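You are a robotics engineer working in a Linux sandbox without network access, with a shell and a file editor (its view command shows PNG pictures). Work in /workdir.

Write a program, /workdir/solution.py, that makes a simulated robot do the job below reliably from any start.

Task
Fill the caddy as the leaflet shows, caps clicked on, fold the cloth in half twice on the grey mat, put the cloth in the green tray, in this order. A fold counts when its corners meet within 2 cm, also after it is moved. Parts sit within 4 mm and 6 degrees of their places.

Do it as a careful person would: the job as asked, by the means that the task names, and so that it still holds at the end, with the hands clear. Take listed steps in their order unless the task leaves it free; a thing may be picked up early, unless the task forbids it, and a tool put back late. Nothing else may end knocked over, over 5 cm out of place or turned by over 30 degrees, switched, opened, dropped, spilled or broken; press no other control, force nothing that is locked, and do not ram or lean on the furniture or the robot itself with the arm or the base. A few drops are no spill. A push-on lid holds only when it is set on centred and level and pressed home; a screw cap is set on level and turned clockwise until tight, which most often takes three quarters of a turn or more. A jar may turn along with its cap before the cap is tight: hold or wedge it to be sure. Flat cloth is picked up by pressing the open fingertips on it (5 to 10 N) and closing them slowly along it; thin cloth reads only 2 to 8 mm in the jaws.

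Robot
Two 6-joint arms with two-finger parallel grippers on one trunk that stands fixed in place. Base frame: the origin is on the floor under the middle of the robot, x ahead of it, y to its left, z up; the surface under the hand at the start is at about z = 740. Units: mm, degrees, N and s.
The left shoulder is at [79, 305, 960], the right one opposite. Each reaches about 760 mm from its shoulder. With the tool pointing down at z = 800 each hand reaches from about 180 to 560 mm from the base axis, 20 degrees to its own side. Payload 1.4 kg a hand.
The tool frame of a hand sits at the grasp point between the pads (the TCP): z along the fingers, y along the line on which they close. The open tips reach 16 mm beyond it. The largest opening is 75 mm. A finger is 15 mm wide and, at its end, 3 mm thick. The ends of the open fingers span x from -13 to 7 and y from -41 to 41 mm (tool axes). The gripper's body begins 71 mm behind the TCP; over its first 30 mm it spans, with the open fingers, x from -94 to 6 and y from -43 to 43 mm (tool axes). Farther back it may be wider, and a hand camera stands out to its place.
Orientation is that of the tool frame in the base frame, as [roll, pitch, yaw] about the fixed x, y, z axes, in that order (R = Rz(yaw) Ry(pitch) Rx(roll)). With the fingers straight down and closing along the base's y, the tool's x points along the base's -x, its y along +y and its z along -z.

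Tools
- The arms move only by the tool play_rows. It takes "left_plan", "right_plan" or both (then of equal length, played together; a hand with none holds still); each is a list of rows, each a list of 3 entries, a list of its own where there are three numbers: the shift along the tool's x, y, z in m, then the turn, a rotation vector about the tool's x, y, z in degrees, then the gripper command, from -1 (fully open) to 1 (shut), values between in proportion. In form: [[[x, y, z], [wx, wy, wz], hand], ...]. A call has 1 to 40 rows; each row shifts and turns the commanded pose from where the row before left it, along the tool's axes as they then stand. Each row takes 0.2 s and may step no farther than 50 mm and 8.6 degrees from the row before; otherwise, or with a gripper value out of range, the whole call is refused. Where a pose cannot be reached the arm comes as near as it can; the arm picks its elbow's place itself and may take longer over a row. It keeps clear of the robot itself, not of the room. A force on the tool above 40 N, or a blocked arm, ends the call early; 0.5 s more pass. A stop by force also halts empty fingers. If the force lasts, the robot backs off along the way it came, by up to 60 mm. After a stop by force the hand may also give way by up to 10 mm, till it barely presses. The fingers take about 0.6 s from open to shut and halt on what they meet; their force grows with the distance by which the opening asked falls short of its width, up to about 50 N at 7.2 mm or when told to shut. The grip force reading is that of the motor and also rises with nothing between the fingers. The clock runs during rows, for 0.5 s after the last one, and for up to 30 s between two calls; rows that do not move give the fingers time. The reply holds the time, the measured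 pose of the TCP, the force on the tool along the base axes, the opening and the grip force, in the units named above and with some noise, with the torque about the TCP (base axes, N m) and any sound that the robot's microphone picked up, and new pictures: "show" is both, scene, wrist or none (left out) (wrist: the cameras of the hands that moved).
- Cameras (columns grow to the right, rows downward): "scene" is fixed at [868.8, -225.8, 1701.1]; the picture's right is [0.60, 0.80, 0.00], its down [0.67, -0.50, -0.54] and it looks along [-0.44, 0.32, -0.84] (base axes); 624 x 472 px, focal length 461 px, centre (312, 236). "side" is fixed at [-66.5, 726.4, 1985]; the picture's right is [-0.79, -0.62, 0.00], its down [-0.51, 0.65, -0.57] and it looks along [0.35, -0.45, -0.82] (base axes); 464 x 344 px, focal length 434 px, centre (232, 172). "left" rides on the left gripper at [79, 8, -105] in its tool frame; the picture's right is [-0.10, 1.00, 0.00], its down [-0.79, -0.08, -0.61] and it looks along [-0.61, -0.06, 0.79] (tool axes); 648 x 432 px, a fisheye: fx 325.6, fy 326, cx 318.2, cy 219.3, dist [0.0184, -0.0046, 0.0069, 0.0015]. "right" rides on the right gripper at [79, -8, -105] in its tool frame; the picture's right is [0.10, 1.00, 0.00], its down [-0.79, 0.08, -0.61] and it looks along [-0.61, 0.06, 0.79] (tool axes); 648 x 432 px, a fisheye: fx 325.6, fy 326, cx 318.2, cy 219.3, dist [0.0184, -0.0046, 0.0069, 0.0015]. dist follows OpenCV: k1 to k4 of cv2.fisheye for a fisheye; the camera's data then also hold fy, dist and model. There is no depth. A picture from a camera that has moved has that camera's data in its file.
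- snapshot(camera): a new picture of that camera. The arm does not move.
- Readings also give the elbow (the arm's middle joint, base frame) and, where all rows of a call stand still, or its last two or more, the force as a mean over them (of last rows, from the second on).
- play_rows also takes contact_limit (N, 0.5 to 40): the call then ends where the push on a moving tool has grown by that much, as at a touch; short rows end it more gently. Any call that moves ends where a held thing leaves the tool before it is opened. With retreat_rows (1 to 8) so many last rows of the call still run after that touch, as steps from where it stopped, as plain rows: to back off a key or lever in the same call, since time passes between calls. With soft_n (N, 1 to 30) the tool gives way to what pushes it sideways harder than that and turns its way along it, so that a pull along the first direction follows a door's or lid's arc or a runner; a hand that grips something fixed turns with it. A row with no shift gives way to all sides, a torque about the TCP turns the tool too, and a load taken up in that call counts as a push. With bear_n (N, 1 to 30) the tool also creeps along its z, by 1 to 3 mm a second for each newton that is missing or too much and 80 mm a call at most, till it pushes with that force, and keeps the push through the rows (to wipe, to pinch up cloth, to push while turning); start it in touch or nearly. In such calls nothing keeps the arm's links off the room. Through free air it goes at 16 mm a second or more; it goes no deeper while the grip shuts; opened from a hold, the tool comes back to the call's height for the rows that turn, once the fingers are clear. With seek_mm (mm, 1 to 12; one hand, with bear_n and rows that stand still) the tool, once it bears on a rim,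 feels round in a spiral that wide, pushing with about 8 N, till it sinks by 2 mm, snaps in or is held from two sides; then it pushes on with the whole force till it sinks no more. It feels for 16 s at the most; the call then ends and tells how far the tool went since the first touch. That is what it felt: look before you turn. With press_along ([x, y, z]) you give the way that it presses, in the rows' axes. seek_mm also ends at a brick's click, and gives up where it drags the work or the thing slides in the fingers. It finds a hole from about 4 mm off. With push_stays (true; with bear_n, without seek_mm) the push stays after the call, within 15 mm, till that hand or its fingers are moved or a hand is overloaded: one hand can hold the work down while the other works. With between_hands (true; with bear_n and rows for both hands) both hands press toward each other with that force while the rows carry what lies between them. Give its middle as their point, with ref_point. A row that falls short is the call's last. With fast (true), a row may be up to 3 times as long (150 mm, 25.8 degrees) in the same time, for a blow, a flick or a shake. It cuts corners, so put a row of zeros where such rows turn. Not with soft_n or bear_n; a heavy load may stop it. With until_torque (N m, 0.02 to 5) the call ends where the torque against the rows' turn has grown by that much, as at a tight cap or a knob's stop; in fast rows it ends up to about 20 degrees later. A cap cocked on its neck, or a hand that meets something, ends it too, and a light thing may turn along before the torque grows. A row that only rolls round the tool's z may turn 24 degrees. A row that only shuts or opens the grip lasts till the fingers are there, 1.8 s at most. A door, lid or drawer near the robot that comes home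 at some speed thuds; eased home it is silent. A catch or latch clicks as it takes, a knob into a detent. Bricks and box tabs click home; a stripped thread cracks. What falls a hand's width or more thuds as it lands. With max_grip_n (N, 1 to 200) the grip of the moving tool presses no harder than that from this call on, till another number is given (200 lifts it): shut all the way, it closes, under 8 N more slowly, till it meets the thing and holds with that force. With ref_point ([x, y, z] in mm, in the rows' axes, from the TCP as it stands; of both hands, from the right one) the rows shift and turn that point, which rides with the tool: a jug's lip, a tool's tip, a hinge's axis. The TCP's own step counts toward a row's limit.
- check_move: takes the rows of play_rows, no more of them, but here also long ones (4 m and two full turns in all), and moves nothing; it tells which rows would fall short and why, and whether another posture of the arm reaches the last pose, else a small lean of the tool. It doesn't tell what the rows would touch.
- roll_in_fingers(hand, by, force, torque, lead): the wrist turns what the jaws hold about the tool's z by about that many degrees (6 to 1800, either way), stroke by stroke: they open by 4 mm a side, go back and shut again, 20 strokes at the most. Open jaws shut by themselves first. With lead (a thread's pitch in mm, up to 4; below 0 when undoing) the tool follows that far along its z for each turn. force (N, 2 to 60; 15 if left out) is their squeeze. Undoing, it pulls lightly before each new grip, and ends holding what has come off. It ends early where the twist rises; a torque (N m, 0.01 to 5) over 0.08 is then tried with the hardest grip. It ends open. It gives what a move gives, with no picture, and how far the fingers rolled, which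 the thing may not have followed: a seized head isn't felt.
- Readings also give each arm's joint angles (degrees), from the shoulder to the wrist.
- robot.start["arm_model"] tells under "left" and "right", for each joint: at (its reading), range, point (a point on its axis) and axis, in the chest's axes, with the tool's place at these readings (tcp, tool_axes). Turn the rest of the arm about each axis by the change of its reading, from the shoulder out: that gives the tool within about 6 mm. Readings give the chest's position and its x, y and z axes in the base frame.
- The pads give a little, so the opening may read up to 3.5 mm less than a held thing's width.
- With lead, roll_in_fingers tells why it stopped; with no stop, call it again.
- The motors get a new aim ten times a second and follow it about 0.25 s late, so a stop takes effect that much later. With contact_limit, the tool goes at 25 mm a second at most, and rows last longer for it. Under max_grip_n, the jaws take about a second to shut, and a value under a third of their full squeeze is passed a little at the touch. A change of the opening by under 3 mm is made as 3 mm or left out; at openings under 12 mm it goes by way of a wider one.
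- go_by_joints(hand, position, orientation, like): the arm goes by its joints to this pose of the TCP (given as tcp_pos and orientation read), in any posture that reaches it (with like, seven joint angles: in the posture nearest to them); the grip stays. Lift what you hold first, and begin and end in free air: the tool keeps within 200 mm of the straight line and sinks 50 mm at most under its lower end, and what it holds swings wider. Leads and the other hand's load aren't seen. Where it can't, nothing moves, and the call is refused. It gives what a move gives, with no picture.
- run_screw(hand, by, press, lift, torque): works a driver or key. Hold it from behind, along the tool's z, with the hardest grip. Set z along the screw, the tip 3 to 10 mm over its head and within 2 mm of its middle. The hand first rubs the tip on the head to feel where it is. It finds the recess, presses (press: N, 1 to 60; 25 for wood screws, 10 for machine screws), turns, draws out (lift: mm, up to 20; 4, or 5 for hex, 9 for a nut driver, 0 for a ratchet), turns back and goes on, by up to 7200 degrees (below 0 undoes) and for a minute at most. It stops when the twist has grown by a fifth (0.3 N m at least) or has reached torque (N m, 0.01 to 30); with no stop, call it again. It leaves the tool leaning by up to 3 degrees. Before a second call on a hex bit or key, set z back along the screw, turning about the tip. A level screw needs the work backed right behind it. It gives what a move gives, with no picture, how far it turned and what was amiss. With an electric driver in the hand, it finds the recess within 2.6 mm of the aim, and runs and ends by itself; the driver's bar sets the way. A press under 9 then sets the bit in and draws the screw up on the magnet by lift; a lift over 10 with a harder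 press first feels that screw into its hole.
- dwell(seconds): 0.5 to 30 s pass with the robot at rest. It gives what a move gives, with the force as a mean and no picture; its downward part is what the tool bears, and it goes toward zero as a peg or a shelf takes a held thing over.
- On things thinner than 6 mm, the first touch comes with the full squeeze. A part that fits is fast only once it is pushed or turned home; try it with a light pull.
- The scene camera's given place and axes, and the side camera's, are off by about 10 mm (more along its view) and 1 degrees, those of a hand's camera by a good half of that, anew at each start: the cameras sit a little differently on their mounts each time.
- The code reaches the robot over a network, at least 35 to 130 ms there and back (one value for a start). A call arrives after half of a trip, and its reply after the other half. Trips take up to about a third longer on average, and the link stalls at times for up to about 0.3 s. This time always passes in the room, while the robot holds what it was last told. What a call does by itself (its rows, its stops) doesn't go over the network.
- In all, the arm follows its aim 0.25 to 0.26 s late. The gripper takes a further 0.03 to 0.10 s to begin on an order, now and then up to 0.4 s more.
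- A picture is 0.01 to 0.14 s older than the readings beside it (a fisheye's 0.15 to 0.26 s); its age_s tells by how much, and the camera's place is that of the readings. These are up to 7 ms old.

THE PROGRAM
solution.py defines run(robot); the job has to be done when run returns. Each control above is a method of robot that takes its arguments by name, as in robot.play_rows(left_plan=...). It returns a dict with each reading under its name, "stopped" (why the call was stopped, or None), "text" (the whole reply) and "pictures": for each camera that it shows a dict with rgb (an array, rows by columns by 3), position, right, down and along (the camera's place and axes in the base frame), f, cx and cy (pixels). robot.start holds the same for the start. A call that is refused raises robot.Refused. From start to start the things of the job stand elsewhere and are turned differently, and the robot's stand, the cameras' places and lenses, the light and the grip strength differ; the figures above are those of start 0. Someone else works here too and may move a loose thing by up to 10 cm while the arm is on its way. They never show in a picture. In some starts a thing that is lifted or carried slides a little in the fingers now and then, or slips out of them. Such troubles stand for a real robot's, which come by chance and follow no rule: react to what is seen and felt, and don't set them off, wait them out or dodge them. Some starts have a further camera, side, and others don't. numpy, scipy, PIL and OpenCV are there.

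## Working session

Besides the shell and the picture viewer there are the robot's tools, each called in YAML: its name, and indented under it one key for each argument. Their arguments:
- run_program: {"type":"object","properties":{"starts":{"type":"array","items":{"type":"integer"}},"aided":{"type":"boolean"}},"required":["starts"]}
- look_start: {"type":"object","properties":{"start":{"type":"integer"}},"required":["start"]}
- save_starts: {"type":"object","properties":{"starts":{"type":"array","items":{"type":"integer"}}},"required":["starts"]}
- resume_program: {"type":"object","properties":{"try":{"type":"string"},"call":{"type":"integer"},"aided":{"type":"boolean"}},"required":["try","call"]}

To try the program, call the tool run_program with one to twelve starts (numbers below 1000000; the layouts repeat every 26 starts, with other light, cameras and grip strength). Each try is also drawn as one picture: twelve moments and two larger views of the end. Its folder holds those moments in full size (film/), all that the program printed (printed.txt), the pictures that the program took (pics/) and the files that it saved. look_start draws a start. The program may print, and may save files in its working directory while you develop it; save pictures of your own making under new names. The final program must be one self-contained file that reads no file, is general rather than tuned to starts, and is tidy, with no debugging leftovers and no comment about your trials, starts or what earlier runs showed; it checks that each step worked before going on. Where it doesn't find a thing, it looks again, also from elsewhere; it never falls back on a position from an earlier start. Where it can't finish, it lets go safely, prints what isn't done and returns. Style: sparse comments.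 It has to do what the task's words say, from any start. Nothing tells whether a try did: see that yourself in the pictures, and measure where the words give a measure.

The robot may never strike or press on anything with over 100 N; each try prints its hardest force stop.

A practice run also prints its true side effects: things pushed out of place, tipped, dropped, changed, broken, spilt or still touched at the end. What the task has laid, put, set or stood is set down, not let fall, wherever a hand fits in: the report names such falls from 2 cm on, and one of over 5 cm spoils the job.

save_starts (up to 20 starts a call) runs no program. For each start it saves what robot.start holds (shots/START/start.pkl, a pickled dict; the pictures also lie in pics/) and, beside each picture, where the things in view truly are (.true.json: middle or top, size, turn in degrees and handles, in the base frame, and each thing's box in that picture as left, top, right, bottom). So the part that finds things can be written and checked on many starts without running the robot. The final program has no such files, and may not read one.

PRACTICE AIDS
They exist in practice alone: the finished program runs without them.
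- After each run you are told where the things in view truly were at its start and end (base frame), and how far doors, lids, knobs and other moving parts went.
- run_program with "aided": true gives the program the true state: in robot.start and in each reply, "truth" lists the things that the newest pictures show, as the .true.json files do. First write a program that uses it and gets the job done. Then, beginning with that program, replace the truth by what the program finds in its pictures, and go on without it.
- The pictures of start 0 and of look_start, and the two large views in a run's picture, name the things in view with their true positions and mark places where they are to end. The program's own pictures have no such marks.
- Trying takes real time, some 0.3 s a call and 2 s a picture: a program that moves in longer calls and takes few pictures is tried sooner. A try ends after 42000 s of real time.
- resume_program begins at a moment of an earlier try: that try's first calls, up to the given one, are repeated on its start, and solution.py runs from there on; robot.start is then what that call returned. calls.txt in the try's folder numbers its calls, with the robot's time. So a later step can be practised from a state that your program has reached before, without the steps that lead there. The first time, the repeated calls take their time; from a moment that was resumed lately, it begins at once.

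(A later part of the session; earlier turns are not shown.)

View /workdir/tmp/b.png

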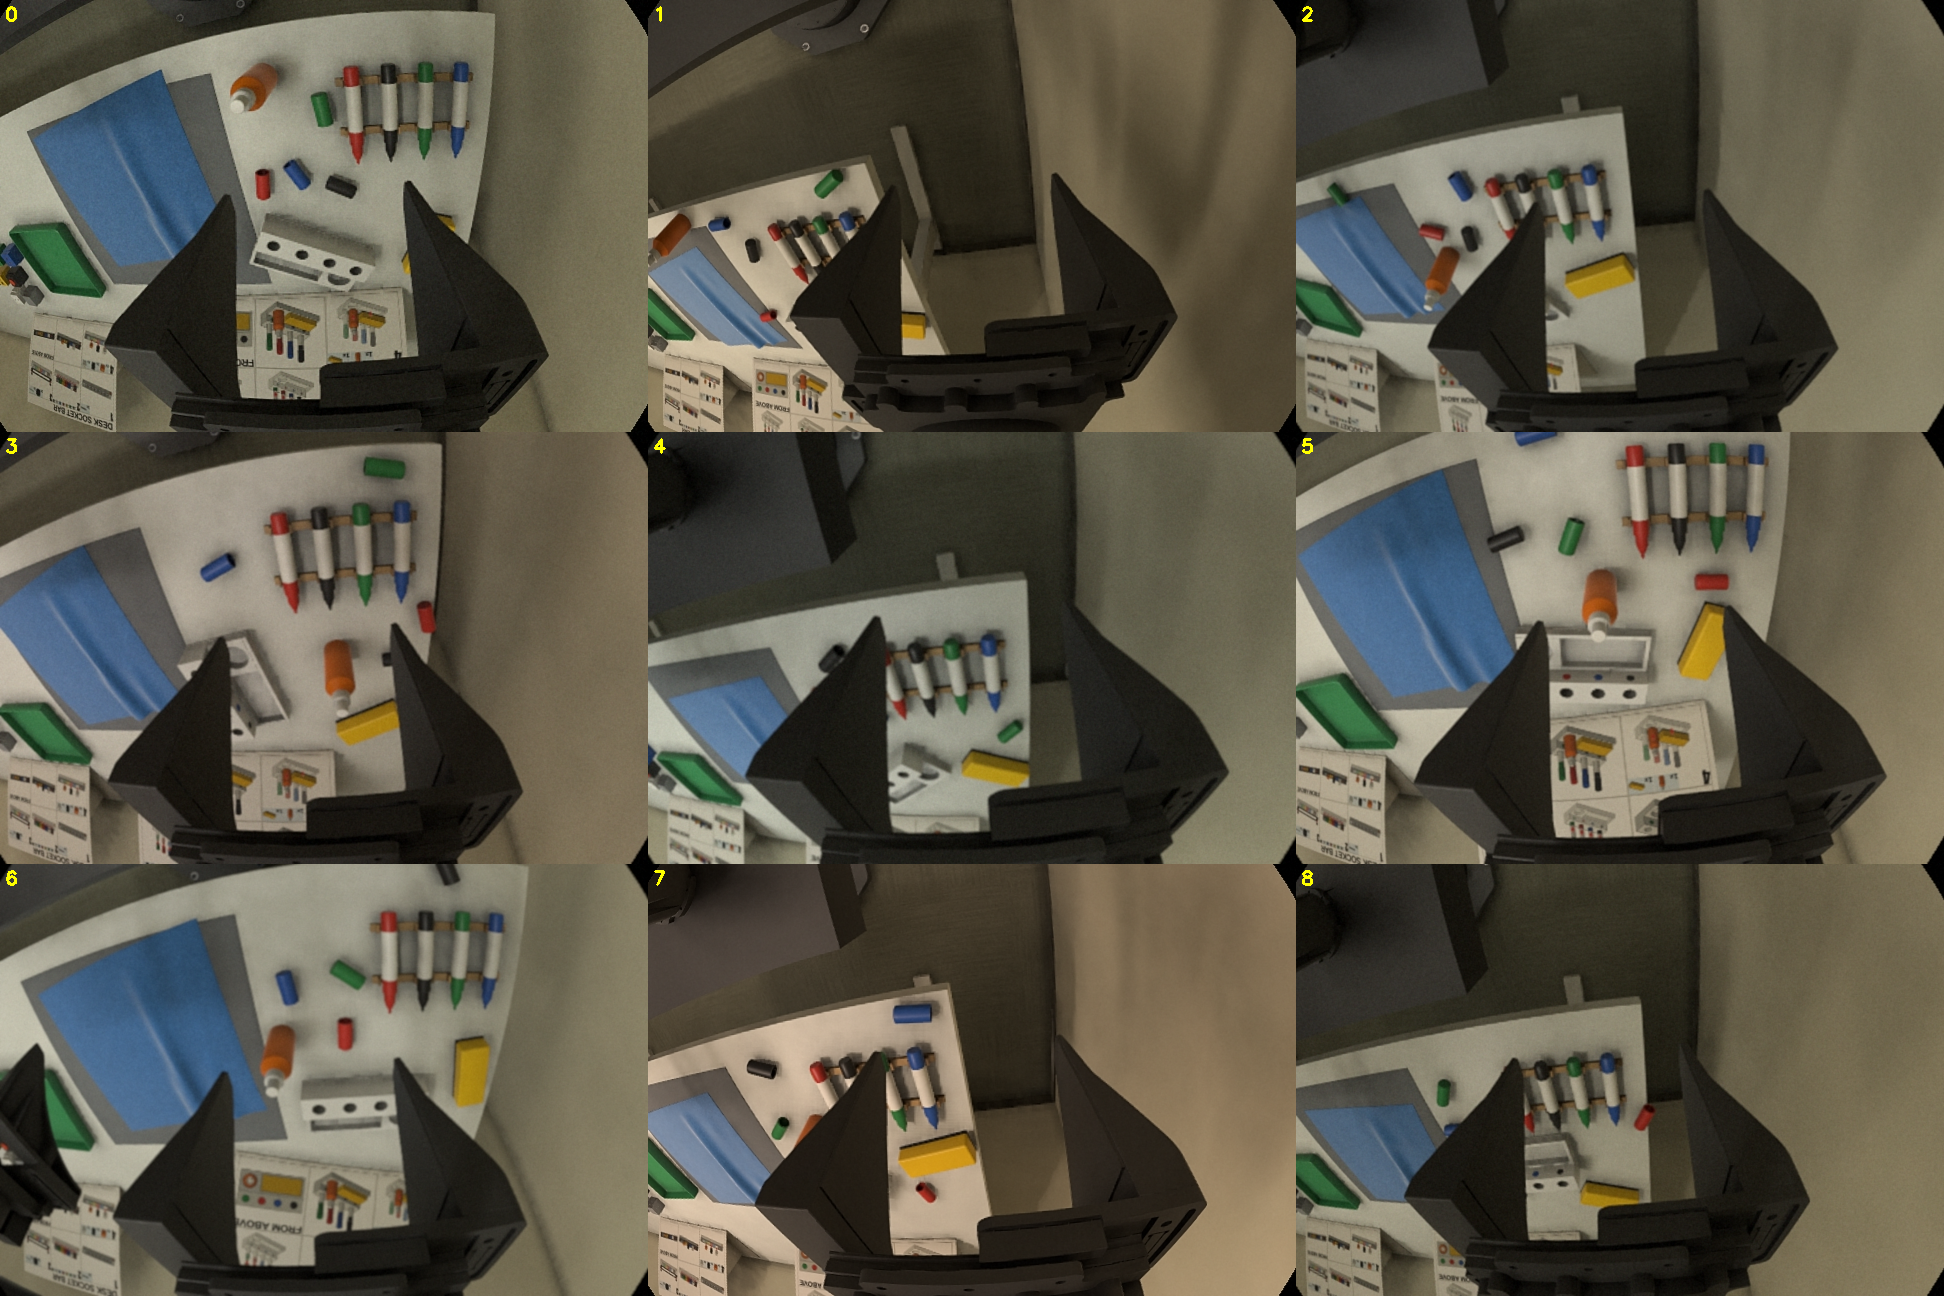

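```bash
cd /workdir; python3 -c "
from mont import *
import cv2
a=cv2.imread('shots/4/pics/000_scene.png')[105:340,10:240]
b=cv2.imread('shots/6/pics/000_scene.png')[0:200,170:400]
c=cv2.imread('shots/2/pics/000_scene.png')[20:240,380:610]
mont([a,b,c],3,'tmp/a.png',2.8)
"
```

```text
(no output)
```

View /workdir/tmp/a.png

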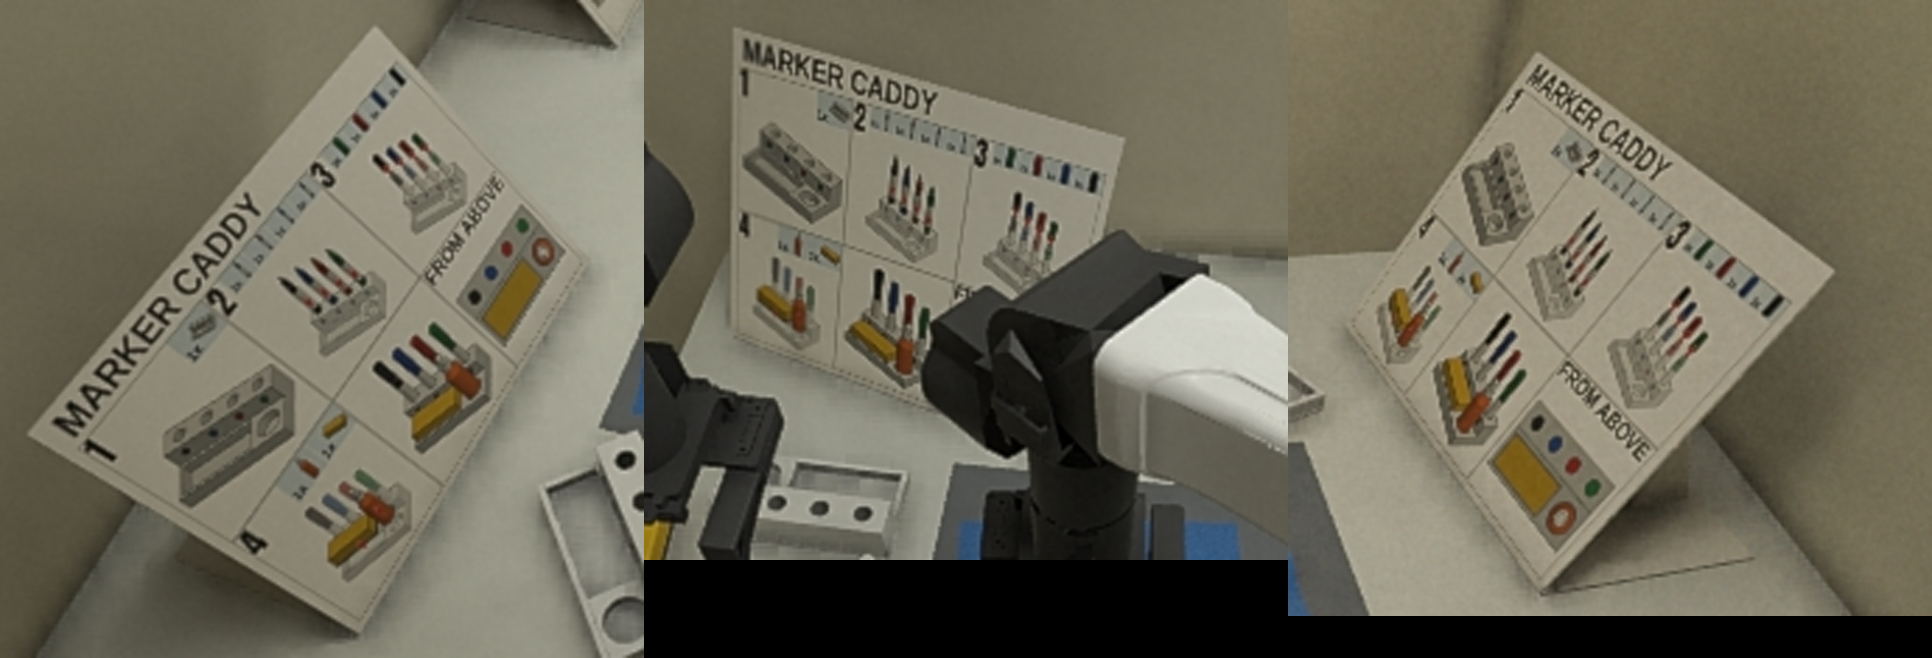

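```bash
cd /workdir; cat > solution.py <<'E'
import os, sys, time, pickle
import numpy as np
from scipy.spatial.transform import Rotation as Rot

def Rof(o): return Rot.from_euler('xyz', o, degrees=True).as_matrix()
def tool(az, pitch):
    return Rot.from_euler('z', az, degrees=True).as_matrix() @ Rot.from_euler('y', -pitch, degrees=True).as_matrix() @ np.diag([-1., 1, -1])

def run(robot):
    print(os.getcwd(), os.listdir('.'), os.path.exists('/workdir/mont.py'), sys.version, os.cpu_count())
    print([a for a in dir(robot) if not a.startswith('_')])
    st = robot.start
    print(st.get('truth'))
    cmd = {h: [np.array(st[h + '_tcp_pos']), Rof(st[h + '_orientation'])] for h in ('left', 'right')}
    log = []
    def move(h, p, R, g=-1, still=2, **kw):
        p0, R0 = cmd[h]
        p = np.array(p, float)
        rv = Rot.from_matrix(R0.T @ R).as_rotvec()
        n = int(max(1, np.ceil(np.linalg.norm(p - p0) / 30), np.ceil(np.degrees(np.linalg.norm(rv)) / 6)))
        rows = []
        Rc = R0
        for i in range(n):
            rows.append([list(Rc.T @ (p - p0) / n / 1000), list(np.degrees(rv / n)), g])
            Rc = Rc @ Rot.from_rotvec(rv / n).as_matrix()
        rows += [[[0, 0, 0], [0, 0, 0], g]] * still
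        t = time.time()
        r = robot.play_rows(**{h + '_plan': rows}, **kw)
        cmd[h] = [p, R]
        e = Rot.from_matrix(Rof(r[h + '_orientation']) @ R.T).as_rotvec(degrees=True)
        print('cmd', p, 'err', np.round(r[h + '_tcp_pos'] - p, 1), np.round(e, 1), r[h + '_ft_force'], r['stopped'], r['clock'], round(time.time() - t, 2))
        log.append(r)
        return r
    r = move('left', [400, 330, 1000], tool(0, 0), show='wrist')
    print(r['text']); print(list(r))
    for i in range(3): move('left', [400, 330, 1000], tool(0, 0), still=0)
    move('left', [520, 320, 920], tool(0, 0), show='wrist')
    move('left', [540, 320, 860], tool(0, 0), show='wrist')
    move('left', [540, 320, 930], tool(0, 0))
    move('left', [620, 250, 1000], tool(0, 40), show='both')
    move('left', [660, 200, 930], tool(-10, 40), show='both')
    move('left', [480, 330, 950], tool(0, 70), show='both')
    move('left', [540, 330, 900], tool(0, 70), show='both')
    move('left', [540, 330, 1000], tool(0, 30))
    move('left', [380, 450, 900], tool(0, 0), show='both')
    move('left', [380, 450, 830], tool(0, -20), show='both')
    r = robot.snapshot(camera='side')
    print(r['text'], list(r))
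    print(robot.check_move(left_plan=[[[0, 0, 0.3], [0, 0, 0], -1], [[-0.6, 0, 0.], [0, 0, 0], -1]]))
    pickle.dump(log, open('log.pkl', 'wb'))
E
```

```text
(no output)
```

run_program:
  starts: [0]
  aided: true

```text
start 0: the program ran to its end; ended at 23 s after 16 calls; force stops 0; side effects: none; picture: runs/003_start0/film.png
truly, at the start (base frame, mm): marker caddy middle [598.0, 318.0, 764.0], turned 62.0 degrees; black marker middle [373.0, 447.0, 755.0], turned -90.0 degrees; blue marker middle [373.0, 535.0, 755.0], turned -90.0 degrees; red marker middle [373.0, 405.0, 755.0], turned -90.0 degrees; green marker middle [373.0, 491.0, 755.0], turned -90.0 degrees; board eraser middle [590.0, 507.0, 755.0], turned 161.0 degrees; board spray bottle middle [312.0, 299.0, 798.0], turned 27.0 degrees; black marker cap middle [473.0, 379.0, 750.0], turned 96.0 degrees; blue marker cap middle [448.0, 322.0, 750.0], turned 25.0 degrees; red marker cap middle [458.0, 271.0, 750.0], turned -10.0 degrees; green marker cap middle [359.0, 366.0, 750.0], turned -173.0 degrees; cloth middle [445.0, 37.0, 744.0], its own corners [[273.0, 169.0, 741.0], [312.0, -134.0, 743.0], [617.0, -90.0, 743.0], [580.0, 196.0, 743.0]], 99% lying open; grey mat top [484.0, 45.0, 742.0], turned -90.0 degrees; tray top [589.0, -276.0, 744.0], turned -92.0 degrees
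truly, at the end (base frame, mm): marker caddy middle [598.0, 318.0, 764.0], turned 62.0 degrees; black marker middle [373.0, 447.0, 755.0], turned -90.0 degrees; blue marker middle [373.0, 535.0, 755.0], turned -90.0 degrees; red marker middle [373.0, 405.0, 755.0], turned -90.0 degrees; green marker middle [373.0, 491.0, 755.0], turned -90.0 degrees; board eraser middle [590.0, 507.0, 755.0], turned 161.0 degrees; board spray bottle middle [312.0, 299.0, 798.0], turned 27.0 degrees; black marker cap middle [473.0, 379.0, 750.0], turned 96.0 degrees; blue marker cap middle [448.0, 322.0, 750.0], turned 25.0 degrees; red marker cap middle [458.0, 271.0, 750.0], turned -10.0 degrees; green marker cap middle [359.0, 366.0, 750.0], turned -173.0 degrees; cloth middle [445.0, 37.0, 744.0], its own corners [[273.0, 169.0, 741.0], [312.0, -134.0, 743.0], [617.0, -90.0, 743.0], [580.0, 196.0, 743.0]], 99% lying open; grey mat top [484.0, 45.0, 742.0], turned -90.0 degrees; tray top [589.0, -276.0, 744.0], turned -92.0 degrees
'taken', 'truth', 'pictures']
{'stopped': None, 'text': 'left hand would fall short: row 2 (row 2: joint 2 at its end (1 is at the shoulder); short by 461.0 mm and 0.0 degrees; no clear posture reaches the last pose from here)', 'left hand would fall short': 'row 2 (row 2: joint 2 at its end (1 is at the shoulder); short by 461.0 mm and 0.0 degrees; no clear posture reaches the last pose from here)', 'truth': [{'name': 'marker caddy', 'centre': [598.0, 318.0, 764.0], 'size': [180.0, 100.0, 46.0], 'yaw': 62.0, 'tilt': 1, 'foot_top_z': [740.0, 788.0]}, {'name': 'black marker', 'centre': [373.0, 447.0, 755.0], 'size': [18.0, 18.0, 128.0], 'yaw': -90.0, 'tilt': 90, 'foot_top_z': [745.0, 765.0]}, {'name': 'blue marker', 'centre': [373.0, 535.0, 755.0], 'size':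 [18.0, 18.0, 128.0], 'yaw': -90.0, 'tilt': 90, 'foot_top_z': [745.0, 765.0]}, {'name': 'red marker', 'centre': [373.0, 405.0, 755.0], 'size': [18.0, 18.0, 128.0], 'yaw': -90.0, 'tilt': 90, 'foot_top_z': [745.0, 765.0]}, {'name': 'green marker', 'centre': [373.0, 491.0, 755.0], 'size': [18.0, 18.0, 128.0], 'yaw': -90.0, 'tilt': 90, 'foot_top_z': [745.0, 765.0]}, {'name': 'board eraser', 'centre': [590.0, 507.0, 755.0], 'size': [110.0, 45.0, 31.0], 'yaw': 161.0, 'tilt': 0, 'foot_top_z': [740.0, 771.0]}, {'name': 'board spray bottle', 'centre': [312.0, 299.0, 798.0], 'size': [38.0, 38.0, 116.0], 'yaw': 27.0, 'tilt': 0, 'foot_top_z': [740.0, 856.0]}, {'name': 'black marker cap', 'centre': [473.0, 379.0, 750.0], 'size': [20.0, 20.0, 40.0], 'yaw': 96.0, 'tilt': 90, 'foot_top_z': [740.0, 760.0]}, {'name': 'blue marker cap', 'centre': [448.0, 322.0, 750.0], 'size': [20.0, 20.0, 40.0], 'yaw': 25.0, 'tilt': 90, 'foot_top_z': [740.0, 760.0]}, {'name': 'red marker cap', 'centre': [458.0, 271.0, 750.0], 'size': [20.0, 20.0, 40.0], 'yaw': -10.0, 'tilt': 90, 'foot_top_z': [740.0, 760.0]}, {'name': 'green marker cap', 'centre': [359.0, 366.0, 750.0], 'size': [20.0, 20.0, 40.0], 'yaw': -173.0, 'tilt': 90, 'foot_top_z': [740.0, 760.0]}, {'name': 'cloth', 'centre': [445.0, 37.0, 744.0], 'corners': [[580.0, 196.0, 743.0], [273.0, 169.0, 741.0], [312.0, -134.0, 743.0], [617.0, -90.0, 743.0]], 'top_z': 758.0, 'own_corners': [[273.0, 169.0, 741.0], [312.0, -134.0, 743.0], [617.0, -90.0, 743.0], [580.0, 196.0, 743.0]], 'lies_open': 0.99}, {'name': 'grey mat', 'top': [484.0, 45.0, 742.0], 'size': [380.0, 380.0], 'yaw': -90.0}, {'name': 'tray', 'top': [589.0, -276.0, 744.0], 'size': [197.0, 197.0], 'yaw': -92.0}], 'pictures': {}}
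```

```bash
cd /workdir; ls runs/003_start0 runs/003_start0/*/; cut -c1-260 runs/003_start0/printed.txt; cat runs/003_start0/calls.txt | cut -c1-200
```

```text
runs/003_start0:
calls.txt
film
film.png
log.pkl
pics
printed.txt
solution.py

runs/003_start0/film/:
00_0s.png
01_5s.png
02_5s.png
03_10s.png
04_12s.png
05_15s.png
06_15s.png
07_16s.png
08_21s.png
09_23s.png
10_23s.png
11_23s.png

runs/003_start0/pics/:
000_left.json
000_left.png
000_right.json
000_right.png
000_scene.json
000_scene.png
000_side.json
000_side.png
001_left.json
001_left.png
005_left.json
005_left.png
007_left.json
007_left.png
009_left.json
009_left.png
009_scene.json
009_scene.png
010_left.json
010_left.png
010_scene.json
010_scene.png
011_left.json
011_left.png
011_scene.json
011_scene.png
012_left.json
012_left.png
012_scene.json
012_scene.png
014_left.json
014_left.png
014_scene.json
014_scene.png
015_left.json
015_left.png
015_scene.json
015_scene.png
016_side.json
016_side.png
/workdir/runs/003_start0 ['.link', 'solution.py', 'printed.txt', 'pics'] True 3.13.15 (main, Aug  5 2026, 12:25:43) [GCC 15.3.0] 2
['Refused', 'start']
[{'name': 'marker caddy', 'centre': [598.0, 318.0, 764.0], 'size': [180.0, 100.0, 46.0], 'yaw': 62.0, 'tilt': 1, 'foot_top_z': [740.0, 788.0]}, {'name': 'black marker', 'centre': [373.0, 447.0, 755.0], 'size': [18.0, 18.0, 128.0], 'yaw': -90.0, 'tilt': 90, 'fo
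cmd [ 400.  330. 1000.] err [0.4 1.1 1. ] [ 0.1 -0.3  0.1] [-2.8, 0.2, -0.1] None 1.8 1.61
clock: 1.8
left_tcp_pos: [400.4, 331.1, 1001.0]
left_orientation: [179.9, 0.3, -179.9]
left_ft_force: [-2.8, 0.2, -0.1]
left_mean force: [-4.89, 0.05, -2.32]
left_wrist_torque: [0.01, -0.05, -0.02]
left_grip_width: 75.0
left_grasp_force: 0.1
left_joint angles: [-4.6, 26.1, 0.0, 67.5, 86.1, 90.0, -4.5]
left_elbow: [195.9, 310.9, 1197.1]
right_tcp_pos: [270.9, 3.2, 967.7]
right_orientation: [-179.3, -0.5, -179.7]
right_ft_force: [0.8, -0.1, 0.4]
right_mean force: [-0.32, 0.06, 0.16]
right_wrist_torque: [-0.01, 0.0, 0.0]
right_grip_width: 75.0
right_grasp_force: 0.0
right_joint angles: [50.0, 29.0, 0.0, 71.0, 80.9, 90.1, 49.7]
right_elbow: [155.1, -186.9, 1191.0]
left joints allow a turn about the tool's z of: [110.0, -130.0]
chest position: [0.0, 0.1, 960.1]
chest axes: [[1.0, 0.0, 0.0], [0.0, 1.0, 0.0], [0.0, 0.0, 1.0]]
['stopped', 'text', 'clock', 'left_tcp_pos', 'left_orientation', 'left_ft_force', 'left_mean force', 'left_wrist_torque', 'left_grip_width', 'left_grasp_force', 'left_joint angles', 'left_elbow', 'right_tcp_pos', 'right_orientation', 'right_ft_force', 'right_m
cmd [ 400.  330. 1000.] err [0.4 1.1 1. ] [ 0.1 -0.3  0.1] [-2.0, 0.6, 0.0] None 2.6 0.42
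cmd [ 400.  330. 1000.] err [0.4 1.1 1. ] [ 0.1 -0.3  0.1] [-1.8, 0.3, -1.1] None 3.3 0.42
cmd [ 400.  330. 1000.] err [0.4 1.1 1. ] [ 0.1 -0.3  0.1] [-2.2, 0.8, -1.4] None 4.1 0.44
cmd [520. 320. 920.] err [-31.    4.   20.5] [ 0. -1. -0.] [-5.9, -0.6, -2.4] None 5.5 1.35
cmd [540. 320. 860.] err [-33.    3.1  23.1] [ 0.  -0.5 -0. ] [-1.4, -0.1, -0.3] None 7.0 1.42
cmd [540. 320. 930.] err [-29.6   3.2 -12. ] [-0.  -1.8 -0. ] [-5.4, -0.3, -2.3] None 8.0 0.57
cmd [ 620.  250. 1000.] err [-36.7   3.6 -14.4] [-0.2 -0.  -0. ] [0.4, 0.5, -0.5] None 10.4 1.95
cmd [660. 200. 930.] err [-36.6   5.1  -9.8] [ 0.  -0.3  0.6] [-2.5, 0.4, -0.4] None 12.2 1.66
cmd [480. 330. 950.] err [-34.2   2.8 -15.1] [-0.  -0.3  0. ] [-1.6, -0.8, -1.3] None 14.8 2.13
cmd [540. 330. 900.] err [-35.8   3.6 -11.9] [ 0.1 -0.5 -0.1] [-1.6, -0.3, 1.9] None 16.4 1.66
cmd [ 540.  330. 1000.] err [-36.3   3.6 -13.3] [-0.3 -0.7  0.1] [-2.0, 0.2, -1.0] None 18.8 1.3
cmd [380. 450. 900.] err [-33.4   1.2 -13. ] [ 0.2 -1.1  0. ] [0.7, 0.3, 0.6] None 21.3 2.08
cmd [380. 450. 830.] err [-33.8   2.1 -13.3] [ 0.  -0.9  0.1] [-1.4, -0.3, -0.1] None 23.1 1.69
taken ['stopped', 'text', 'taken', 'truth', 'pictures']
{'stopped': None, 'text': 'left hand would fall short: row 2 (row 2: joint 2 at its end (1 is at the shoulder); short by 461.0 mm and 0.0 degrees; no clear posture reaches the last pose from here)', 'left hand would fall short': 'row 2 (row 2: joint 2 at its e
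1 1.8 s play_rows
2 2.6 s play_rows
3 3.3 s play_rows
4 4.1 s play_rows
5 5.5 s play_rows
6 7.0 s play_rows
7 8.0 s play_rows
8 10.4 s play_rows
9 12.2 s play_rows
10 14.8 s play_rows
11 16.4 s play_rows
12 18.8 s play_rows
13 21.3 s play_rows
14 23.1 s play_rows
15 23.2 s snapshot
16 23.2 s check_move
```

View /workdir/runs/003_start0/film.png

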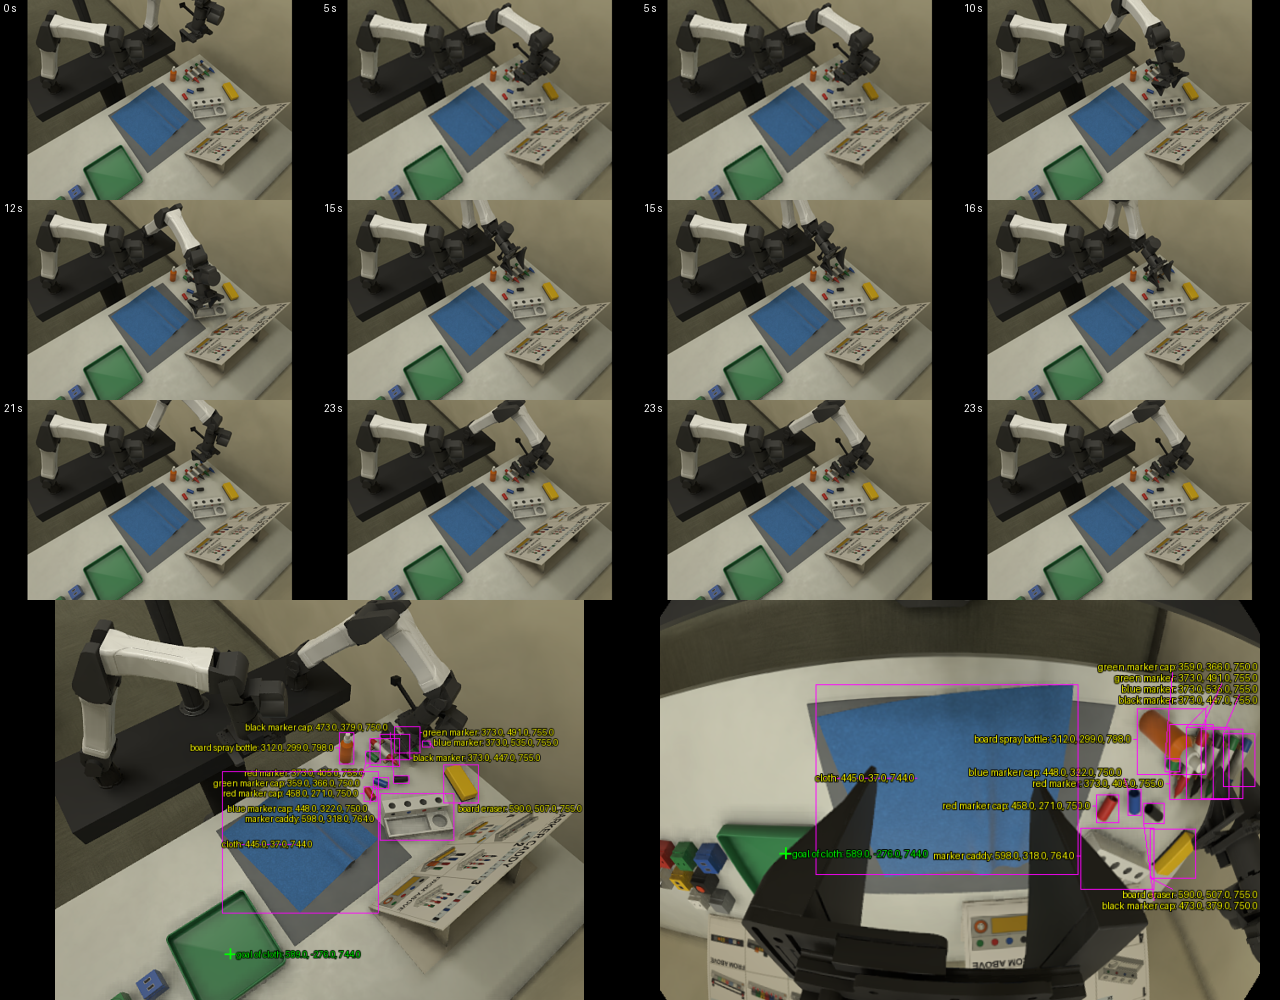

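```bash
cd /workdir; python3 -c "
import pickle
L=pickle.load(open('runs/003_start0/log.pkl','rb'))
for i in (4,5,6):
    print([l for l in L[i]['text'].split('\n') if not l.startswith(('right','chest'))])
from mont import *
import glob
f=sorted(glob.glob('runs/003_start0/pics/*_left.png'))[1:]
mont(f,3,'tmp/a.png',1,[x[-12:-9] for x in f])
"
```

```text
['clock: 5.5', 'left_tcp_pos: [489.0, 324.0, 940.5]', 'left_orientation: [180.0, 1.0, 180.0]', 'left_ft_force: [-5.9, -0.6, -2.4]', 'left_wrist_torque: [-0.02, -0.02, -0.06]', 'left_grip_width: 75.0', 'left_grasp_force: 0.0', 'left_joint angles: [-2.9, 50.2, 0.0, 41.6, 87.2, 90.0, -2.9]', 'left_elbow: [282.1, 311.0, 1129.1]', 'left hand out of reach, approached as far as the arm can: row 4 (row 4: joint 4 at its end (1 is at the shoulder); short by 11.0 mm and 0.0 degrees)', "left joints allow a turn about the tool's z of: [120.0, -120.0]"]
['clock: 7.0', 'left_tcp_pos: [507.0, 323.1, 883.1]', 'left_orientation: [180.0, 0.5, 180.0]', 'left_ft_force: [-1.4, -0.1, -0.3]', 'left_mean force: [-4.49, 0.12, -0.3]', 'left_wrist_torque: [0.0, 0.02, -0.04]', 'left_grip_width: 75.0', 'left_grasp_force: 0.0', 'left_joint angles: [-2.7, 55.4, 0.0, 45.2, 78.9, 90.0, -2.7]', 'left_elbow: [296.9, 310.9, 1110.1]', "left joints allow a turn about the tool's z of: [120.0, -120.0]"]
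['clock: 8.0', 'left_tcp_pos: [510.4, 323.2, 918.0]', 'left_orientation: [-180.0, 1.8, 180.0]', 'left_ft_force: [-5.4, -0.3, -2.3]', 'left_wrist_torque: [0.04, -0.15, -0.02]', 'left_grip_width: 75.0', 'left_grasp_force: 0.1', 'left_joint angles: [-2.7, 56.9, 0.0, 34.3, 87.0, 90.0, -2.7]', 'left_elbow: [301.1, 311.1, 1104.1]', 'left hand out of reach, approached as far as the arm can: row 2 (row 2: joint 4 at its end (1 is at the shoulder); short by 9.0 mm and 0.0 degrees)', "left joints allow a turn about the tool's z of: [120.0, -120.0]"]
```

View /workdir/tmp/a.png

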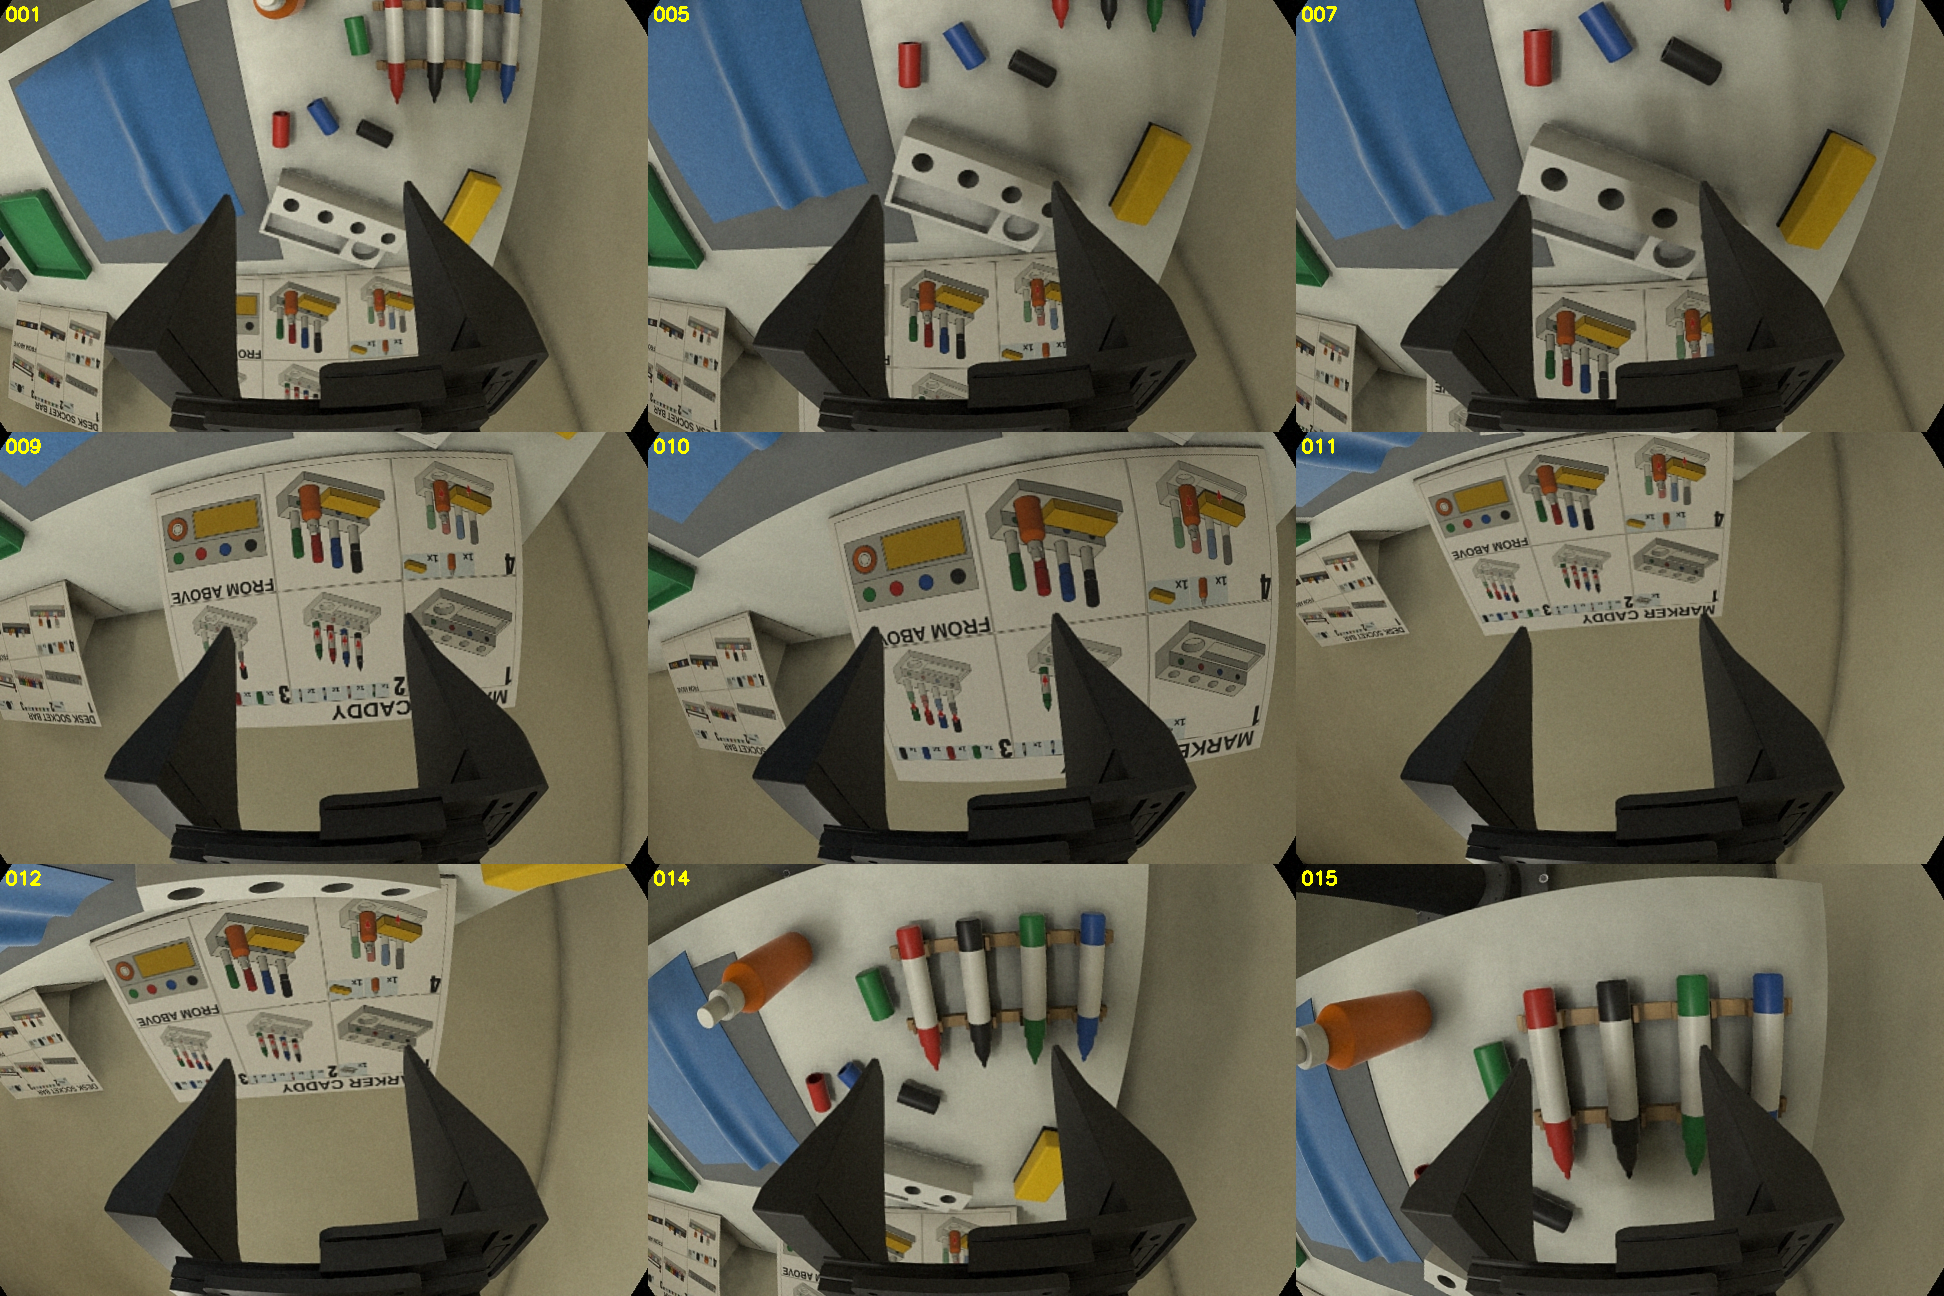

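```bash
cd /workdir; python3 -c "
from mont import *
a=cv2.imread('runs/003_start0/pics/010_left.png')[0:360,170:640][::-1,::-1]
b=cv2.imread('runs/003_start0/pics/009_left.png')[0:310,140:540][::-1,::-1]
c=cv2.imread('runs/003_start0/pics/007_left.png')[0:300,200:600]
d=cv2.imread('runs/003_start0/pics/015_left.png')[80:380,150:550]
mont([a,b,c,d],2,'tmp/a.png',2)
"
```

```text
(no output)
```

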